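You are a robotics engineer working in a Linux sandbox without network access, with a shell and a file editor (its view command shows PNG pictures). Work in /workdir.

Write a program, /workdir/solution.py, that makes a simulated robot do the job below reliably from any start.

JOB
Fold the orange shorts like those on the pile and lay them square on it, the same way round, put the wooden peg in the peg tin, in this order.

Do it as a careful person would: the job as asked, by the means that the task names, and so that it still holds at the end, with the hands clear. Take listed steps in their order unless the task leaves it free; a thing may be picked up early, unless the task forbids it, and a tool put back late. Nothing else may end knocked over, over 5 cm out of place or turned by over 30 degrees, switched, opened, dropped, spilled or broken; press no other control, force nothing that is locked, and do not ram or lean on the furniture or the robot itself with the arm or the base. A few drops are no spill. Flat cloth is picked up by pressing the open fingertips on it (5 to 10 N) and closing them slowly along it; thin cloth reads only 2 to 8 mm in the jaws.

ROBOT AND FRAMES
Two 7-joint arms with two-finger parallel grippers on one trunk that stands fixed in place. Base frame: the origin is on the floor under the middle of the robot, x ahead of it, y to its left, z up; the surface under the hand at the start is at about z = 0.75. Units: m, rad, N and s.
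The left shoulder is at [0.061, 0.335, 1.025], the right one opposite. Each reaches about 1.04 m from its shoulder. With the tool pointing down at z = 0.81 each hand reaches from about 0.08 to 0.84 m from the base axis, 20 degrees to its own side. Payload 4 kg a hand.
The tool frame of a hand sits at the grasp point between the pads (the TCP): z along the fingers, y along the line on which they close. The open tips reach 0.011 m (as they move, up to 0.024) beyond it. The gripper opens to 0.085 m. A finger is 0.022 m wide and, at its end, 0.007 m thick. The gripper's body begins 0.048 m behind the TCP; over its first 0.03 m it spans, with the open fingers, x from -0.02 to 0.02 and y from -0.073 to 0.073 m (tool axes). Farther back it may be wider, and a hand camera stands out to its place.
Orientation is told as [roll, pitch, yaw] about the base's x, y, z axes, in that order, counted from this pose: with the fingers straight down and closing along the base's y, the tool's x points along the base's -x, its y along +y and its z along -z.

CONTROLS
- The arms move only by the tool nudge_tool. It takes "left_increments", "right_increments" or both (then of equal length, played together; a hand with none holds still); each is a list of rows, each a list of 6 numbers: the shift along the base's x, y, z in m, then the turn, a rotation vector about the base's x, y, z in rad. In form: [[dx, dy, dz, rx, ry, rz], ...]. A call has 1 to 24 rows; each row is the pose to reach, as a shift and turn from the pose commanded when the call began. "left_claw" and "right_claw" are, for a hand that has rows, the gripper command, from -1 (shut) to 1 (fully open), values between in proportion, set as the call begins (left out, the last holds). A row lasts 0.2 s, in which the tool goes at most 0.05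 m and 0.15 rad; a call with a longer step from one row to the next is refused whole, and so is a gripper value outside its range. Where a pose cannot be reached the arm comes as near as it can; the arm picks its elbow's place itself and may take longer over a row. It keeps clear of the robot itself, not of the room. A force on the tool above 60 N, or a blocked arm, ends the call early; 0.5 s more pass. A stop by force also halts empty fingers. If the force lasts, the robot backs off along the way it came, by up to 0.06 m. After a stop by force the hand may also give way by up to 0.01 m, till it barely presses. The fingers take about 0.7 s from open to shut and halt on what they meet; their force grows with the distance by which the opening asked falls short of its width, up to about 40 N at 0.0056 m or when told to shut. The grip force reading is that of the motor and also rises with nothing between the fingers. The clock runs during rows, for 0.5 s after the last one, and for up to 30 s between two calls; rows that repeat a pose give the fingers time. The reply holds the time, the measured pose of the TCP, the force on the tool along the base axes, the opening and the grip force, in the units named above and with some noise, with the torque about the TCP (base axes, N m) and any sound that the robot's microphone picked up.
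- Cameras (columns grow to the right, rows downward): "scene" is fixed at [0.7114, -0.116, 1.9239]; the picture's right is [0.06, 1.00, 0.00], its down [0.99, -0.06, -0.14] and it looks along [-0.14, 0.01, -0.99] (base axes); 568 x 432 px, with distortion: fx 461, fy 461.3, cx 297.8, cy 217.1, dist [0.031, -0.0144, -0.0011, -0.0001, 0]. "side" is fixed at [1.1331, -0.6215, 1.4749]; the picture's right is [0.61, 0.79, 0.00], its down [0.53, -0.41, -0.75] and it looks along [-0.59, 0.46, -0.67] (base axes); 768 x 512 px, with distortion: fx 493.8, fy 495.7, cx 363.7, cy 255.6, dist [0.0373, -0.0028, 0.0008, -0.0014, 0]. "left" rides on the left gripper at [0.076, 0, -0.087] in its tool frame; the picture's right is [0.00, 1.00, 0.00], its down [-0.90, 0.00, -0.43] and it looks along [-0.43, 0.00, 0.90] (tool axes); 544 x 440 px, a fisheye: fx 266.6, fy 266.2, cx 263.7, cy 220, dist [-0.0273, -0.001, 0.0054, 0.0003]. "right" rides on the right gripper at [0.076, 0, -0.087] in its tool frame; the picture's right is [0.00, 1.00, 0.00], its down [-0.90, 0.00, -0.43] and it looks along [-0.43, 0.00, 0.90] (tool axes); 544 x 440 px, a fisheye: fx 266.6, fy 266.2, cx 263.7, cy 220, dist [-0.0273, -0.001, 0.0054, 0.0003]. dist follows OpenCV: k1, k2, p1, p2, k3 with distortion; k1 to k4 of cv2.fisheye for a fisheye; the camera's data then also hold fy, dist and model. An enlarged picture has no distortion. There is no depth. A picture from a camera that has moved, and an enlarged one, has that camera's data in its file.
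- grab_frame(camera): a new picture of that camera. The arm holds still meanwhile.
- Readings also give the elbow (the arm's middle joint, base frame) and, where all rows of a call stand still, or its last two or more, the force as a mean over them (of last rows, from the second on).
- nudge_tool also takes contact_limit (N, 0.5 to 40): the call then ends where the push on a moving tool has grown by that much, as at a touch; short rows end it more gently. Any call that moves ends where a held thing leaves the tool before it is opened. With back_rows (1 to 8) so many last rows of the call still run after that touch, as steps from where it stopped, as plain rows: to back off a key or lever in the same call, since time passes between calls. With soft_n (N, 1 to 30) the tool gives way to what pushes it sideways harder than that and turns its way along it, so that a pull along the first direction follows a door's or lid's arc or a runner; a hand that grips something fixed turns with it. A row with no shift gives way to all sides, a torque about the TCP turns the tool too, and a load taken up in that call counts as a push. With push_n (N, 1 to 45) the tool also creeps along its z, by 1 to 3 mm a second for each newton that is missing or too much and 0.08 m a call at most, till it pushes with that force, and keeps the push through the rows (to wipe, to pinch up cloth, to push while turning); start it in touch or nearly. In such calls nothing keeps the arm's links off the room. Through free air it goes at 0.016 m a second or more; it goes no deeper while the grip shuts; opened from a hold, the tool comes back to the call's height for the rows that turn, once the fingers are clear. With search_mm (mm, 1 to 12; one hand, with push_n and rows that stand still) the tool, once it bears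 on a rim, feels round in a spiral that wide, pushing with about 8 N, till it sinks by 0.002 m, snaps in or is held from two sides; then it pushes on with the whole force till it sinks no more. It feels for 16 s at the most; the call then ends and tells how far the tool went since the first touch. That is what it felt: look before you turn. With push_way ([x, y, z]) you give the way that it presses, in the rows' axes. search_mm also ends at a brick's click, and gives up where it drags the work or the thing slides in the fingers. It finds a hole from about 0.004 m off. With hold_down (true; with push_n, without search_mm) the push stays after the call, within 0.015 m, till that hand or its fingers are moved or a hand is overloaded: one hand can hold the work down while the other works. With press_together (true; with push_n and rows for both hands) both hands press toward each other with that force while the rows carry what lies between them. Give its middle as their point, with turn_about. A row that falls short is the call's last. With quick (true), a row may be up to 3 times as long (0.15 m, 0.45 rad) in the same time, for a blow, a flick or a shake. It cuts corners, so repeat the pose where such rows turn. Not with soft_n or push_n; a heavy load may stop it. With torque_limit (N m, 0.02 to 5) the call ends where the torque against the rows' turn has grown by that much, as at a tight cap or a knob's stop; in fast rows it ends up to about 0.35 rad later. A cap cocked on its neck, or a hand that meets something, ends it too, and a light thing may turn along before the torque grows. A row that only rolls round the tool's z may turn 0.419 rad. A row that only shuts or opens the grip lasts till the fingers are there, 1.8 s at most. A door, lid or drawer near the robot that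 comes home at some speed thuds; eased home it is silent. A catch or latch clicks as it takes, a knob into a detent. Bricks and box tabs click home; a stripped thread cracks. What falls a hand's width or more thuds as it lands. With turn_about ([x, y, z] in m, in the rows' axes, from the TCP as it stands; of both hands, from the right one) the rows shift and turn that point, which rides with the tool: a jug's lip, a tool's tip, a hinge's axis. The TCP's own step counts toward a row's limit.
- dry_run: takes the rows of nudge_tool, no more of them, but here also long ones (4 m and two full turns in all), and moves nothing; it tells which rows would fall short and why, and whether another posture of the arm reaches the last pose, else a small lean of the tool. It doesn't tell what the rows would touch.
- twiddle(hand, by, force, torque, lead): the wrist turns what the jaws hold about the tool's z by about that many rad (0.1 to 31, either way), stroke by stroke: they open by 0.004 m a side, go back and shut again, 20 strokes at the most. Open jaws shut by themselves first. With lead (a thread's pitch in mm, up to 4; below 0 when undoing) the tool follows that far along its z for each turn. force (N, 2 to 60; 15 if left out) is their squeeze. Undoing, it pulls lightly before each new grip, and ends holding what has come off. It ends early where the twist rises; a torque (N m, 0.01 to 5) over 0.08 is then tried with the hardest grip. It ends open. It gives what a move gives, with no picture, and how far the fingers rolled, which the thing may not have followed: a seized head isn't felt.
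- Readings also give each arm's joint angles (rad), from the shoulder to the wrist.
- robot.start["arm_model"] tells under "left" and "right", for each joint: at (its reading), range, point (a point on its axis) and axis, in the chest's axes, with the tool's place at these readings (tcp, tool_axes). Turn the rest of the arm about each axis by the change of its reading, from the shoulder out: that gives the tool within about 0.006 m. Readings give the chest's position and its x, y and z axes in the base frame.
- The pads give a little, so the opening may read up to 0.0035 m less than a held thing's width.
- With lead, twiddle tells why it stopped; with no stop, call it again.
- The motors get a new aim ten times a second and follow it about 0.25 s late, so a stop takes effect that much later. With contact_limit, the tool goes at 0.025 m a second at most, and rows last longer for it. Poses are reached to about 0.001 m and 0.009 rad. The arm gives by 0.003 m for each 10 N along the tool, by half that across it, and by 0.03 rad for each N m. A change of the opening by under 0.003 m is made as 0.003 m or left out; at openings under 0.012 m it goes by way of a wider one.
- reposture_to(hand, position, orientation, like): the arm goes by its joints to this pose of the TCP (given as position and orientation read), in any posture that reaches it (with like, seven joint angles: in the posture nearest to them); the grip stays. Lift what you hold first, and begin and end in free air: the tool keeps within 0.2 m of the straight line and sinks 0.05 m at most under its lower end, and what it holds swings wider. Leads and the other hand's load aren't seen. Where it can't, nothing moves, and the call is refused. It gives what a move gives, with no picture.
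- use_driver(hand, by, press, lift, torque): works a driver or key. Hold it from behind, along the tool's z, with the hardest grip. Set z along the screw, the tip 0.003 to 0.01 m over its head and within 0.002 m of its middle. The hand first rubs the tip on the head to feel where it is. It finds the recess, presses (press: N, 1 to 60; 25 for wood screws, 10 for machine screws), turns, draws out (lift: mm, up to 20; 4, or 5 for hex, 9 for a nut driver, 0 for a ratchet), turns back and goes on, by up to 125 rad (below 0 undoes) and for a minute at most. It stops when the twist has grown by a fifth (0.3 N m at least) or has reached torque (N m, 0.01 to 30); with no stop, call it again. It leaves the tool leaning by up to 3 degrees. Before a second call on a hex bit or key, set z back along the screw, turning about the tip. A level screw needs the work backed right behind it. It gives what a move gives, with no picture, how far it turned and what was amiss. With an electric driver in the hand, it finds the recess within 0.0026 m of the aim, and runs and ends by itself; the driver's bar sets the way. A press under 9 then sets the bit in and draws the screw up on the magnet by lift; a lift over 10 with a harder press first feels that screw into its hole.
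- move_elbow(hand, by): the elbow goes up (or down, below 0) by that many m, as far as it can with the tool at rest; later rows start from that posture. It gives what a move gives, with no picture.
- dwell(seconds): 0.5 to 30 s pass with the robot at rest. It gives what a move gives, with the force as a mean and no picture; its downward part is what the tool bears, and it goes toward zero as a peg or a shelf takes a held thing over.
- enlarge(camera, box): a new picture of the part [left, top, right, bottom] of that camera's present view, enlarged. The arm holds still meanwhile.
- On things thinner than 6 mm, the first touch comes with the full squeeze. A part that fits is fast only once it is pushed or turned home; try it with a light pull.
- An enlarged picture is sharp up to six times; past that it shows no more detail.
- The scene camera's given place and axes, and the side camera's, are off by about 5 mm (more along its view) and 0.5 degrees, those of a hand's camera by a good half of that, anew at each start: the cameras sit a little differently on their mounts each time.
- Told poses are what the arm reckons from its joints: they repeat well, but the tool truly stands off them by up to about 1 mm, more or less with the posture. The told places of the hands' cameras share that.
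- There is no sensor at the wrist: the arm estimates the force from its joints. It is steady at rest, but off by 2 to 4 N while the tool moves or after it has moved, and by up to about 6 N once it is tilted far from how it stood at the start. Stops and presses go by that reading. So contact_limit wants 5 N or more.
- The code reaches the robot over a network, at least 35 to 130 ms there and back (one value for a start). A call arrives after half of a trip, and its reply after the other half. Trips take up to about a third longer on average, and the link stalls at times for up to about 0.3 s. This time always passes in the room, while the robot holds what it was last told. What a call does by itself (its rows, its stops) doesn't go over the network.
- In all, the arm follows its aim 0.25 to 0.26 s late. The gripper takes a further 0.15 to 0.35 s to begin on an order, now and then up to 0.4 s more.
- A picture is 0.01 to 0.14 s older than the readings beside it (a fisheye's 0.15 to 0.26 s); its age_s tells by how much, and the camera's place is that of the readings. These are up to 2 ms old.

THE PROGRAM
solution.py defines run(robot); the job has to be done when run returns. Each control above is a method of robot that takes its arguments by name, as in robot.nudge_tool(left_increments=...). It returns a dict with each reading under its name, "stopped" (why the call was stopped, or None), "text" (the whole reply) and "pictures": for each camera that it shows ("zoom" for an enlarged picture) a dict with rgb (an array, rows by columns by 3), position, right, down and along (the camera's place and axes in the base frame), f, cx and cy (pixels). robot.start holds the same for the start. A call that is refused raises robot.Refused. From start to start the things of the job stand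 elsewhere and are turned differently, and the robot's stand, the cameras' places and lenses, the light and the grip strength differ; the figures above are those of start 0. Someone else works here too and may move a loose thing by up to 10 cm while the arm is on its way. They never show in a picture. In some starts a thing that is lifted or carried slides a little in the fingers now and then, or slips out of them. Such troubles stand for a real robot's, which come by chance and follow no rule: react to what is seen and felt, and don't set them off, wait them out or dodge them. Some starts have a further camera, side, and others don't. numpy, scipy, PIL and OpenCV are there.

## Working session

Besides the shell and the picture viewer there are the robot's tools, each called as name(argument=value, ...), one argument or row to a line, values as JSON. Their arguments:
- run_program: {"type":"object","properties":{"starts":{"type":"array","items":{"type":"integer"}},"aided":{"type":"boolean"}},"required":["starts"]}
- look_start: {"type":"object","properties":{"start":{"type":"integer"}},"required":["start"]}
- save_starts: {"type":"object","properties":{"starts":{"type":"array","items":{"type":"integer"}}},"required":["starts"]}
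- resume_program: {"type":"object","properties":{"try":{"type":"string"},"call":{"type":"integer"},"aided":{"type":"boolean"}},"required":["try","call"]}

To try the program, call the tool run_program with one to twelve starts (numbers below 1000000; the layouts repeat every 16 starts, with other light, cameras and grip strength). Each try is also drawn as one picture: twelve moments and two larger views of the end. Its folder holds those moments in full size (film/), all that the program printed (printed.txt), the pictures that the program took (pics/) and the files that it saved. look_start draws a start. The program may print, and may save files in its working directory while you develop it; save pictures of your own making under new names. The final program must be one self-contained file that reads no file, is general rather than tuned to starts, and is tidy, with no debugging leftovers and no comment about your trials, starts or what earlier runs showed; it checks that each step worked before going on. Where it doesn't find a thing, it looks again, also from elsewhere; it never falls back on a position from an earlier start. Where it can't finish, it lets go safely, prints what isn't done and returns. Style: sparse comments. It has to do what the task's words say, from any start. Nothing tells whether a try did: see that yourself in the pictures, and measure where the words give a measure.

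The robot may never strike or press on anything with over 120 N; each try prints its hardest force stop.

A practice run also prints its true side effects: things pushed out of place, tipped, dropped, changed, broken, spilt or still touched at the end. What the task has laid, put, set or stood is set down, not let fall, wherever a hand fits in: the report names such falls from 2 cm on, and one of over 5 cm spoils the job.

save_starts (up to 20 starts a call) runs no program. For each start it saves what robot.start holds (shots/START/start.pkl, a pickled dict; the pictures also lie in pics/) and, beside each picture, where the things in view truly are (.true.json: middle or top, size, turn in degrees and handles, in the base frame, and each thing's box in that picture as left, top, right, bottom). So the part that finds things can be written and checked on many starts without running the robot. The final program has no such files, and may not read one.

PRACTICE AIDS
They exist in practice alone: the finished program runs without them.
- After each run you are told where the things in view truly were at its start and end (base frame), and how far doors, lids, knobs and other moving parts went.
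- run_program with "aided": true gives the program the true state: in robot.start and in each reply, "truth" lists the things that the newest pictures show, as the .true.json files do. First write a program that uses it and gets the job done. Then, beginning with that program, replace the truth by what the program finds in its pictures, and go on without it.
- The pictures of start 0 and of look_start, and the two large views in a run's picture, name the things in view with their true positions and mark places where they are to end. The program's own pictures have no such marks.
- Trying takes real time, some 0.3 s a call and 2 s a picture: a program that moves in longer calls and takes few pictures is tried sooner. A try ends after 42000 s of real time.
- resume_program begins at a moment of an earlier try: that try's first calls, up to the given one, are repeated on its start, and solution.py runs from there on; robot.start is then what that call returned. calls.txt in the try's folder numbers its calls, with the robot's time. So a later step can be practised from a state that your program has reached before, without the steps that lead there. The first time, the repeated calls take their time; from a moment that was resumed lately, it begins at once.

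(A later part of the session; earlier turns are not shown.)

```bash
cd /workdir; ls; ls dev dev/parts runs | head -120; cat dev/parts/a_geom.py
```

```text
dev
pics
runs
shots
solution.py
start0
dev:
__pycache__
base.py
build.py
fake.py
fake2.py
kin.py
looks.py
parts
parts_009
sheet.py
solution_009.py
t1.py
t10.py
t11.py
t2.py
t3.py
t4.py
t5.py
t6.py
t7.py
t8.py
t9.py
zo.py

dev/parts:
a_geom.py
b_see.py
c_rig.py
d_job.py
x_dev.py

runs:
002_start9
003_start0
004_start0
005_start6
006_start2
006_start4
006_start9
007_start0
007_start1
007_start10
007_start13
007_start14
007_start3
007_start4
007_start7
008_start1
008_start10
008_start11
008_start5
008_start6
008_start7
008_start8
008_start9
009_start0
009_start1
009_start10
009_start11
009_start13
009_start2
009_start3
009_start4
009_start6
009_start7
009_start8
009_start9
010_start4
011_start11
"""Spread the orange shorts, fold them like those on the pile, lay them on it, and put the peg in the tin."""
import time  #D
import pickle  #D
import cv2
import numpy as np
from scipy.ndimage import map_coordinates
from scipy.spatial.transform import Rotation

PI = np.pi
HANDS = ("left", "right")
SIDE = {"left": 1.0, "right": -1.0}
OTHER = {"left": "right", "right": "left"}
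DOWN = np.diag([-1.0, 1.0, -1.0])
UP = np.array([0.0, 0.0, 1.0])
TABLE = 0.75
UPPER, FORE, PALM = 0.4207, 0.3144, 0.3095
LIMIT = np.array([3.054, 2.199, 3.054, 2.53, 3.054, 2.042, 3.054])
SHOULDER = {h: np.array([0.06, 0.33 * SIDE[h], 1.025]) for h in HANDS}

# The flat shorts: u runs from the waistband to the hems, v across; one half is waist, hip, hem, inseam, crotch.
HALF = np.array([[0, 0], [0, 0.187], [0.05, 0.192], [0.15, 0.243], [0.27, 0.28], [0.46, 0.315], [0.47, 0.05], [0.275, 0]])
WHOLE = np.vstack([HALF[1:], HALF[-2:0:-1] * [1, -1]])
WAIST, HEM, INSEAM = HALF[1], HALF[5], HALF[6]
CROSS_FOLD = 0.272
RIDGE = {"left": 0.03, "right": 0.25}
# Folded shorts: origin where the two folds meet, first axis along the lengthwise fold to the waistband.
FOLDED = np.array([[0.003, 0], [0.268, 0], [0.263, -0.188], [0.225, -0.191], [0.195, -0.21], [0.193, -0.283],
                   [0.181, -0.298], [0.03, -0.282], [-0.003, -0.265]])
PILE_TOP = TABLE + 0.032

RES = 0.0025
ORIGIN = np.array([0.18, -0.9])
GRID = ORIGIN + RES * np.stack(np.meshgrid(np.arange(372), np.arange(720), indexing="ij"), -1)


class Trouble(Exception):
    """A step did not go as planned."""


def log(*a):  #D
    with open("log.txt", "a") as f:  #D
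        print(*a, file=f)  #D
#D
#D
def rotv(v):
    return Rotation.from_rotvec(v).as_matrix()


def turn_between(a, b):
    return Rotation.from_matrix(b @ a.T).as_rotvec()


def norm(v):
    return float(np.linalg.norm(v))


def lacking(have, want):
    return np.maximum(want - have, 0) ** 2


def unit(v):
    return np.asarray(v, float) / max(norm(v), 1e-9)


def wrap(a):
    return (a + PI) % (2 * PI) - PI


def heading(v):
    return float(np.arctan2(v[1], v[0]))


def way(a):
    return np.array([np.cos(a), np.sin(a)])


def at(p, z):
    return np.array([p[0], p[1], z])


def place(pose, pts):
    """Points given in the frame pose = (x, y, angle), in the base frame."""
    c, s = way(pose[2])
    return np.asarray(pts, float) @ np.array([[c, s], [-s, c]]) + pose[:2]


def local(pose, pts):
    c, s = way(pose[2])
    return (np.asarray(pts, float) - pose[:2]) @ np.array([[c, -s], [s, c]])


def along(line, step=0.015, closed=False):
    line = np.vstack([line, line[:1]]) if closed else np.asarray(line)
    s = np.r_[0, np.cumsum(np.linalg.norm(np.diff(line, axis=0), axis=1))]
    t = np.linspace(0, s[-1], int(s[-1] / step) + 2)
    return np.stack([np.interp(t, s, c) for c in line.T], 1)


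def frame(q):
    """Axes of a tool at the pose q = (x, y, z, yaw, lean toward x, lean toward y)."""
    return rotv([q[5], -q[4], 0]) @ rotv([0, 0, q[3]]) @ DOWN


def pose(p, z, yaw=PI, lean=(0, 0)):
    return np.r_[p[0], p[1], z, yaw, lean]


def raised(q, dz):
    return q + [0, 0, dz, 0, 0, 0]


def shifted(q, xy):
    return q + np.r_[xy[:2], 0, 0, 0, 0]


def natural_yaw(hand, p):
    return PI + heading(np.asarray(p)[:2] - SHOULDER[hand][:2])


def tip_length(gap):
    return float(np.sqrt(0.0572 ** 2 - (gap / 2 - 0.006) ** 2) - 0.0329)


def zyz(m):
    return (np.arctan2(m[:, 1, 2], m[:, 0, 2]), np.arccos(np.clip(m[:, 2, 2], -1, 1)),
            np.arctan2(m[:, 2, 1], -m[:, 2, 0]))


def wrist(q):
    return q[:3] - PALM * frame(q)[:, 2]


def posture(hand, goal):
    """Room left to the joint limits, joint angles and elbow of an arm whose tool is at goal."""
    s, r = SIDE[hand], frame(goal)
    w = wrist(goal) - SHOULDER[hand]
    slack = (UPPER + FORE - 0.008 - norm(w)) * 8
    d = np.clip(norm(w), 0.12, UPPER + FORE - 0.002)
    u = unit(w)
    q4 = np.arccos((d * d - UPPER ** 2 - FORE ** 2) / (2 * UPPER * FORE))
    a = np.arccos((d * d + UPPER ** 2 - FORE ** 2) / (2 * UPPER * d))
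    up = unit(np.array([-0.3, 0, 1]) - u * (u @ [-0.3, 0, 1]))
    psi = np.linspace(-1.2, 1.2, 25)
    e = np.cos(psi)[:, None] * up + np.sin(psi)[:, None] * np.cross(u, up)
    z = np.cos(a) * u + np.sin(a) * e
    y = np.cross(e, u)
    upper = np.stack([np.cross(y, z), y, z], 2)
    a1, q2, a3 = zyz(upper)
    a5, q6, a7 = zyz((upper @ rotv([0, q4, 0])).transpose(0, 2, 1) @ r @ np.diag([-1.0, -1, 1]))
    q = np.stack([-s * a1, q2, s * a3, q4 + 0 * q2, s * a5, q6, s * a7], 1)
    flip = q.copy()
    flip[:, 4], flip[:, 5], flip[:, 6] = wrap(q[:, 4] + PI), -q6, wrap(q[:, 6] + PI)
    q = np.where((np.abs(q[:, 4]) > 2.2)[:, None], flip, q)
    room = np.minimum((LIMIT - np.abs(q)).min(1), slack)
    k = np.argmax(np.minimum(room, 0.4) - 0.1 * psi ** 2)
    return room[k], q[k], SHOULDER[hand] + UPPER * z[k]


def room_at(hand, q):
    beyond = norm(wrist(q) - SHOULDER[hand]) - UPPER - FORE
    return -0.064 - 8 * beyond if beyond > 0 else posture(hand, q)[0]


def ease(hand, q):
    """q, leant toward or away from the shoulder by as little as makes it reachable."""
    out = q[:2] - SHOULDER[hand][:2]
    leans = np.arange(0, 1.6, 0.06) if norm(out) > 0.32 or q[2] > 1.1 else -np.arange(0, 0.5, 0.04)
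    best = None
    for a in leans:
        leant = q + np.r_[0, 0, 0, 0, a * unit(out)]
        room = room_at(hand, leant)
        if room >= 0.09:
            return leant
        if best is None or room > best[0]:
            best = room, leant
    return best[1]


def arm_gap(poses):
    """Least distance between the middle lines of the two arms."""
    a, b = (along([SHOULDER[h], posture(h, q)[2], wrist(q), q[:3]], 0.03) for h, q in poses.items())
    return np.linalg.norm(a[:, None] - b, axis=2).min()


def touching(p, z, yaw, lean, gap):
    """The pose whose fingertips, level and gap apart, touch the height z around p."""
    reach, side = tip_length(gap), np.sign(lean)
    back = reach * np.sin(lean) - 0.005 * side * min(1.0, abs(lean) / 0.3)
    return pose(p - back * way(yaw), z + reach * np.cos(lean) + 0.011 * abs(np.sin(lean)), yaw, lean * way(yaw))


def least_lean(hand, p, z, yaw, gap, most=0.7):
    side = np.sign(way(yaw) @ (p - SHOULDER[hand][:2]))
    for lean in np.arange(0, most + 0.01, 0.05):
        q = touching(p, z, yaw, side * lean, gap)
        if room_at(hand, raised(q, 0.04)) > 0.09 and room_at(hand, q) > 0.09:
            return q
    return None
```

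```bash
cd /workdir; cat dev/parts/b_see.py dev/parts/c_rig.py
```

```text
class Picture:
    def __init__(self, pic):
        self.rgb = np.asarray(pic["rgb"])
        self.p = np.array(pic["position"], float)
        self.r = np.array([pic["right"], pic["down"], pic["along"]], float)
        self.f = np.array([pic["f"], pic.get("fy", pic["f"])], float)
        self.c = np.array([pic["cx"], pic["cy"]], float)

    def flat(self, xy=GRID, z=TABLE):
        """The picture laid on the plane z, and where it shows that plane rather than the fingers."""
        v = ((np.dstack([xy, np.full(xy.shape[:2], z)]) - self.p) @ self.r.T).astype(np.float32)
        tan = v[..., :2] / np.maximum(v[..., 2:], 1e-3)
        uv = (tan * self.f + self.c).astype(np.float32)
        step = np.linalg.norm(xy[0, 1] - xy[0, 0]) * self.f[0] / (self.p[2] - z)
        rgb = cv2.GaussianBlur(self.rgb, (0, 0), 0.35 * step) if step > 1.5 else self.rgb
        rgb = cv2.remap(rgb, uv[..., 0], uv[..., 1], cv2.INTER_LINEAR)
        inside = ((uv > 1) & (uv < np.array(self.rgb.shape[1::-1]) - 2)).all(-1)
        across, down = np.abs(tan[..., 0]), tan[..., 1]
        fingers = (down > 0.7) | (down > 0.12) & (across > 0.27) & (across < 0.45 + 1.1 * down)
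        return rgb, inside & ~fingers


def grow(mask, n):
    return cv2.dilate(mask.astype(np.uint8), cv2.getStructuringElement(cv2.MORPH_ELLIPSE, (2 * n + 1,) * 2)) > 0


def shrink(mask, n):
    return ~grow(~mask, n)


def blobs(mask):
    n, labels, stats, _ = cv2.connectedComponentsWithStats(mask.astype(np.uint8))
    return [labels == k + 1 for k in np.argsort(-stats[1:, 4])[:12]]


def solid(mask):
    """The largest blob, with its small holes filled."""
    if not mask.any():
        return mask
    mask = blobs(mask)[0]
    for hole in blobs(~mask)[1:]:
        if hole.sum() * RES ** 2 < 0.001:
            mask |= hole
    return mask


def chroma(rgb):
    c = np.log(cv2.GaussianBlur(rgb.astype(np.float32), (0, 0), 0.6) + 4)
    return c[..., 0] - c[..., 1], c[..., 1] - c[..., 2], c[..., 1]


def tint(rgb):
    """Colour against that of the table's wood: log red/green and log green/blue."""
    rg, gb, light = chroma(rgb)
    wood = (light > 4.4) & (gb > 0.15) & (gb < 0.6) & (rg > 0.02) & (rg < 0.33) & (rgb[..., 0] < 253)
    if wood.sum() < 200:
        return rg - 0.2, gb - 0.38
    return rg - np.median(rg[wood]), gb - np.median(gb[wood])


def is_orange(rgb):
    rg, gb = tint(rgb)
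    return (rg - 0.6 * gb > 0.11) & (rg > 0.09) & (gb > -0.14) & (rgb[..., 0] > 35)


def is_green(rgb):
    rg, gb = tint(rgb)
    return (rg < -0.17) & (gb > -0.2) & (rgb[..., 1] > 30)


def is_blue(rgb):
    rg, gb = tint(rgb)
    return (rg + gb < -0.85) & (rgb[..., 2] > 40)


def agreed(views, test):
    """Where the colour test holds in every view that shows the place."""
    yes, no = np.zeros((2,) + GRID.shape[:2], bool)
    for rgb, valid in views:
        mask = test(rgb)
        yes |= mask & valid
        no |= ~mask & valid
    return grow(shrink(yes & ~no, 1), 1)


def cell(pts):
    return (np.asarray(pts) - ORIGIN) / RES


def paint(outline):
    mask = np.zeros(GRID.shape[:2], np.uint8)
    return cv2.fillPoly(mask, [np.round(cell(outline)[:, ::-1] * 16).astype(np.int32)], 1, shift=4) > 0


def distance(mask):
    """Signed distance to the mask's edge in m, below 0 inside it."""
    inner, outer = (cv2.distanceTransform(m.astype(np.uint8), cv2.DIST_L2, 5) for m in (mask, ~mask))
    return RES * np.where(mask, 0.5 - inner, outer - 0.5)


def sample(field, pts):
    return map_coordinates(field, np.moveaxis(cell(pts), -1, 0), order=1, mode="nearest")


def placed(poses, pts):
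    c, s = np.cos(poses[:, 2:]), np.sin(poses[:, 2:])
    return np.stack([poses[:, :1] + c * pts[:, 0] - s * pts[:, 1], poses[:, 1:2] + s * pts[:, 0] + c * pts[:, 1]], -1)


def fit(dist, edge, poses, inner=None, scale=0.01):
    """The pose that best lays the edge points on a blob's edge (and the inner ones inside it), and its misfit, 0 to 1."""
    poses = np.array(poses, float)
    pts = edge if inner is None else np.vstack([edge, inner])
    free = np.arange(len(pts)) >= len(edge)
    slopes = np.gradient(cv2.GaussianBlur(dist, (0, 0), 1.5), RES)
    for s in np.geomspace(4 * scale, scale, 14):
        p = placed(poses, pts)
        r = sample(dist, p)
        gx, gy = (sample(g, p) for g in slopes)
        arm = p - poses[:, None, :2]
        jac = np.stack([gx, gy, gy * arm[..., 0] - gx * arm[..., 1]], -1)
        w = np.where(free & (r < 0), 0, 1 / (1 + (r / s) ** 2) ** 2)
        normal = np.einsum("npi,np,npj->nij", jac, w, jac) + np.diag([0.05, 0.05, 0.005])
        poses -= np.linalg.solve(normal, np.einsum("npi,np->ni", jac, w * r)[..., None])[..., 0]
    r = sample(dist, placed(poses, pts))
    r = np.where(free, np.maximum(r, 0), r)
    misfit = (r * r / (r * r + scale * scale)).sum(1) / len(edge)
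    k = np.argmin(misfit)
    return np.r_[poses[k, :2], wrap(poses[k, 2])], float(misfit[k])


def fit_shape(mask, shape, angles=np.arange(0, 2 * PI, PI / 12)):
    edge = along(shape, closed=True)
    middle = GRID[mask].mean(0)
    poses = [np.r_[middle - place(np.array([0, 0, a]), edge.mean(0)), a] for a in angles]
    return fit(distance(mask), edge, poses)


def strays(mask, outline):
    """How far the blob falls short of the outline at the worst, and how far it sticks out of it."""
    return float(sample(distance(mask), along(outline, 0.01, closed=True)).max()), float(distance(paint(outline))[mask].max())


class Tip:
    """A corner of the cloth's outline; cover is the share of a disc around it that the cloth fills."""

    def __init__(self, p, inward, cover):
        self.p, self.inward, self.cover = p, inward, cover
        self.kind = None


def tips(mask, radius=0.04):
    n = int(radius / RES)
    i, j = np.mgrid[-n:n + 1, -n:n + 1]
    disc = (i * i + j * j <= n * n).astype(np.float32)
    disc /= disc.sum()
    rim = max(cv2.findContours(mask.astype(np.uint8), cv2.RETR_EXTERNAL, cv2.CHAIN_APPROX_NONE)[0], key=len)[:, 0]
    rim = rim[:, 1], rim[:, 0]
    cover, di, dj = (cv2.filter2D(mask.astype(np.float32), -1, disc * np.float32(w))[rim] for w in (1, i, j))
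    found = []
    for k in np.argsort(cover):
        if cover[k] > 0.47:
            break
        if all(norm(GRID[rim][k] - t.p) > radius for t in found):
            found.append(Tip(GRID[rim][k], unit([di[k], dj[k]]), float(cover[k])))
    return found


class Cloth:
    """The outline of the shorts on the table, from one or two views."""

    def __init__(self, views, within=None):
        seen = [is_orange(rgb) & valid for rgb, valid in views]
        anywhere = np.any(seen, 0) if within is None else np.any(seen, 0) & within
        dists = [distance(solid(grow(shrink(anywhere & (own | ~valid), 1), 1))) for own, (_, valid) in zip(seen, views)]
        self.dist = np.maximum(np.mean(dists, 0), np.max(dists, 0) - 0.005)
        self.mask = solid(self.dist < 0)
        self.area = self.mask.sum() * RES ** 2
        if self.area < 0.01:
            raise Trouble("the shorts are not in view")
        self.rim = GRID[self.mask & ~shrink(self.mask, 1)]
        self.middle = GRID[self.mask].mean(0)
        self.tips = tips(self.mask)

    def corner(self, near, outward, radius=0.06):
        """The point of the outline around near that juts out farthest."""
        gaps = np.linalg.norm(self.rim - near, axis=1)
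        rim = self.rim[gaps <= max(radius, gaps.min())]
        return Tip(rim[np.argmax(rim @ outward)], -outward, 0.25)

    def waist(self):
        """The pose of the waistband, if it lies along the outline, and the misfit."""
        starts = [np.r_[(a.p + b.p) / 2, heading(a.p - b.p) - PI / 2] for a in self.tips for b in self.tips
                  if 0.24 < norm(a.p - b.p) < 0.44]
        if not starts:
            return None, 1.0
        edge = along([[0.16, 0.232], WAIST, WAIST * [1, -1], [0.16, -0.232]])
        inner = [[u, v] for u in (0.06, 0.14, 0.22) for v in (-0.16, -0.08, 0, 0.08, 0.16)] + [[0.3, -0.2], [0.3, 0.2]]
        return fit(self.dist, edge, starts, np.array(inner), 0.014)


def box_of(pts):
    """Middle, length, width and direction of the tightest rectangle around the points."""
    middle, (a, b), angle = cv2.minAreaRect(np.float32(pts * 1000))
    return np.array(middle) / 1000, max(a, b) / 1000, min(a, b) / 1000, np.radians(angle) + (PI / 2 if a < b else 0)


def patch(middle, half, res):
    steps = np.arange(-half, half, res)
    return middle[:2] + np.stack(np.meshgrid(steps, steps, indexing="ij"), -1)


def peg_shapes(picture, middle, half):
    """Peg-sized spots of sharp detail on the soft grain of the wood: (score, middle, direction), best first."""
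    xy = patch(middle, half, 0.001)
    rgb, valid = picture.flat(xy, TABLE + 0.007)
    dark = rgb[..., 0] < 0.7 * np.median(rgb[..., 0][valid])
    valid &= ~grow(shrink(is_orange(rgb) | is_blue(rgb) | is_green(rgb) & dark, 4), 14)
    light = np.log(rgb[..., 1].astype(np.float32) + 10)
    sharp = np.abs(cv2.GaussianBlur(light, (0, 0), 0.8) - cv2.GaussianBlur(light, (0, 0), 2.0))
    sharp = cv2.GaussianBlur(sharp, (0, 0), 2.0) * shrink(valid, 6)
    if not sharp.any():
        return []
    floor = np.median(sharp[sharp > 0])
    found = []
    for blob in blobs(shrink(grow(sharp > 3 * floor, 3), 3)):
        core = blob & (sharp > 0.4 * np.percentile(sharp[blob], 95))
        centre, length, width, angle = box_of(xy[core])
        if 0.055 < length < 0.1 and 0.008 < width < 0.04:
            found.append((float(sharp[core].mean() / floor), centre, angle))
    return sorted(found, key=lambda f: -f[0])


class Rig:
    """The arms, grippers and hand cameras."""

    def __init__(self, robot):
        self.robot = robot
        self.last = robot.start
        self.truth = None  #D

    def place(self, h):
        return np.array(self.last[h + "_position"], float)

    def axes(self, h):
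        return Rotation.from_euler("xyz", self.last[h + "_orientation"]).as_matrix() @ DOWN

    def pose(self, h):
        p, r = self.place(h), self.axes(h)
        lean = unit(r[:2, 2]) * np.arccos(np.clip(-r[2, 2], -1, 1))
        upright = rotv([-lean[1], lean[0], 0]) @ r @ DOWN
        middle = natural_yaw(h, p)
        return np.r_[p, middle + wrap(heading(upright[:, 0]) - middle), lean]

    def width(self, h):
        return self.last[h + "_gripper_width"]

    def rows(self, h, path):
        p0, r0 = self.place(h), self.axes(h)
        p, r, rows = p0, r0, []
        for q in path:
            shift, turn = q[:3] - p, turn_between(r, frame(q))
            p = p + shift * min(1.0, 0.049 / max(norm(shift), 1e-9))
            r = rotv(turn * min(1.0, 0.147 / max(norm(turn), 1e-9))) @ r
            rows.append([float(v) for v in np.r_[p - p0, turn_between(r0, r)]])
        return rows

    def play(self, paths, gaps=None, **options):
        """Runs the paths, a pose a row; gaps are the openings to set as they begin."""
        count = len(next(iter(paths.values())))
        calls = -(-count // 24)
        for k in range(calls):
            part = {h: path[k * count // calls:(k + 1) * count // calls] for h, path in paths.items()}
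            args = {h + "_increments": self.rows(h, path) for h, path in part.items()}
            if gaps and k == 0:
                args.update({h + "_claw": float(np.clip(g / 0.0425 - 1, -1, 1)) for h, g in gaps.items()})
            t0 = time.time()  #D
            self.last = self.robot.nudge_tool(**args, **options)
            self.note("n%d %s" % (len(part[next(iter(part))]), "".join(o[0] for o in options)), t0)  #D
            if self.last["stopped"]:
                if "contact_limit" in options and "left the tool" not in self.last["stopped"]:
                    return True
                raise Trouble(self.last["stopped"])
            if not options and any(norm(self.place(h) - path[-1][:3]) > 0.03 for h, path in part.items()):
                raise Trouble("a hand fell short")
        return False

    def go(self, goals, speed=0.045, gaps=None, rest=0, **options):
        """Moves through the poses, leaning the tools where reach asks for it. True if a touch ended it."""
        ways = {h: np.atleast_2d(g) for h, g in goals.items()}
        paths = {h: [] for h in ways}
        now = {h: self.pose(h) for h in ways}
        for k in range(len(next(iter(ways.values())))):
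            n = 1 + int(max(max(norm(w[k, :3] - now[h][:3]) / 0.1, abs(w[k, 3] - now[h][3]) / 0.5) for h, w in ways.items()))
            knots = {h: np.array([now[h]] + [ease(h, q) for q in np.linspace(now[h], w[k], n + 1)[1:]]) for h, w in ways.items()}
            effort = np.max([[max(norm(b[:3] - a[:3]) / speed, norm(turn_between(frame(a), frame(b))) / 0.135, 1e-3)
                              for a, b in zip(q, q[1:])] for q in knots.values()], axis=0)
            marks = np.r_[0, np.cumsum(effort)]
            steps = np.linspace(0, marks[-1], int(np.ceil(marks[-1] - 0.05)) + 1 + (marks[-1] <= 0.05))[1:]
            for h, q in knots.items():
                paths[h] += list(np.stack([np.interp(steps, marks, c) for c in q.T], 1))
                now[h] = q[-1]
        return self.play({h: path + [now[h]] * rest for h, path in paths.items()}, gaps, **options)

    def stay(self, gaps, rows=1, **options):
        self.play({h: [self.pose(h)] * rows for h in gaps}, gaps, **options)

    def repose(self, h, q):
        t0 = time.time()  #D
        self.last = self.robot.reposture_to(
            hand=h, position=[float(v) for v in q[:3]], like=[float(v) for v in posture(h, q)[1]],
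            orientation=[float(v) for v in Rotation.from_matrix(frame(q) @ DOWN).as_euler("xyz")])
        self.note("repose", t0)  #D

    def zoom(self, h, pts=None, margin=0.03, z=TABLE):
        """An enlarged picture of the points on the table, or of all that the hand's camera has ahead of it."""
        box = [90, 0, 437, 300]
        if pts is not None:
            pts = np.atleast_2d(pts)[:, :2]
            pts = np.vstack([pts + margin * way(a) for a in np.arange(4) * PI / 2])
            v = (np.c_[pts, np.full(len(pts), z)] - self.place(h)) @ self.axes(h) - [0.076, 0, -0.087]
            v = v @ np.array([[0, 1, 0], [-0.9, 0, -0.43], [-0.43, 0, 0.9]]).T
            off = np.linalg.norm(v[:, :2], axis=1, keepdims=True) + 1e-9
            angle = np.arctan2(off, v[:, 2:])
            uv = 266.5 * v[:, :2] / off * angle * (1 - 0.027 * angle ** 2) + [263.7, 220]
            low = np.clip(uv.min(0), 0, [500, 396])
            box = np.r_[low, np.clip(uv.max(0), low + 40, [543, 439])]
        reply = self.robot.enlarge(camera=h, box=[int(b) for b in box])
        self.truth = next((t for t in reply.get("truth") or [] if "own_corners" in t), self.truth)  #D
        return Picture(reply["pictures"]["zoom"])
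#D
    def note(self, what, t0):  #D
        extra = [l[:150] for l in self.last["text"].split("\n") if l and not l.startswith(("clock", "left_", "right_", "chest")) and "joints allow" not in l and "mean force" not in l]  #D
        log("  %s %.0fs t%.1f" % (what, time.time() - t0, self.last["clock"]), *["%s %s w%.1f F%.0f" % (h[0], " ".join("%.3f" % v for v in self.place(h)), 1000 * self.width(h), norm(self.last[h + "_ft_force"])) for h in HANDS], *extra)  #D
```

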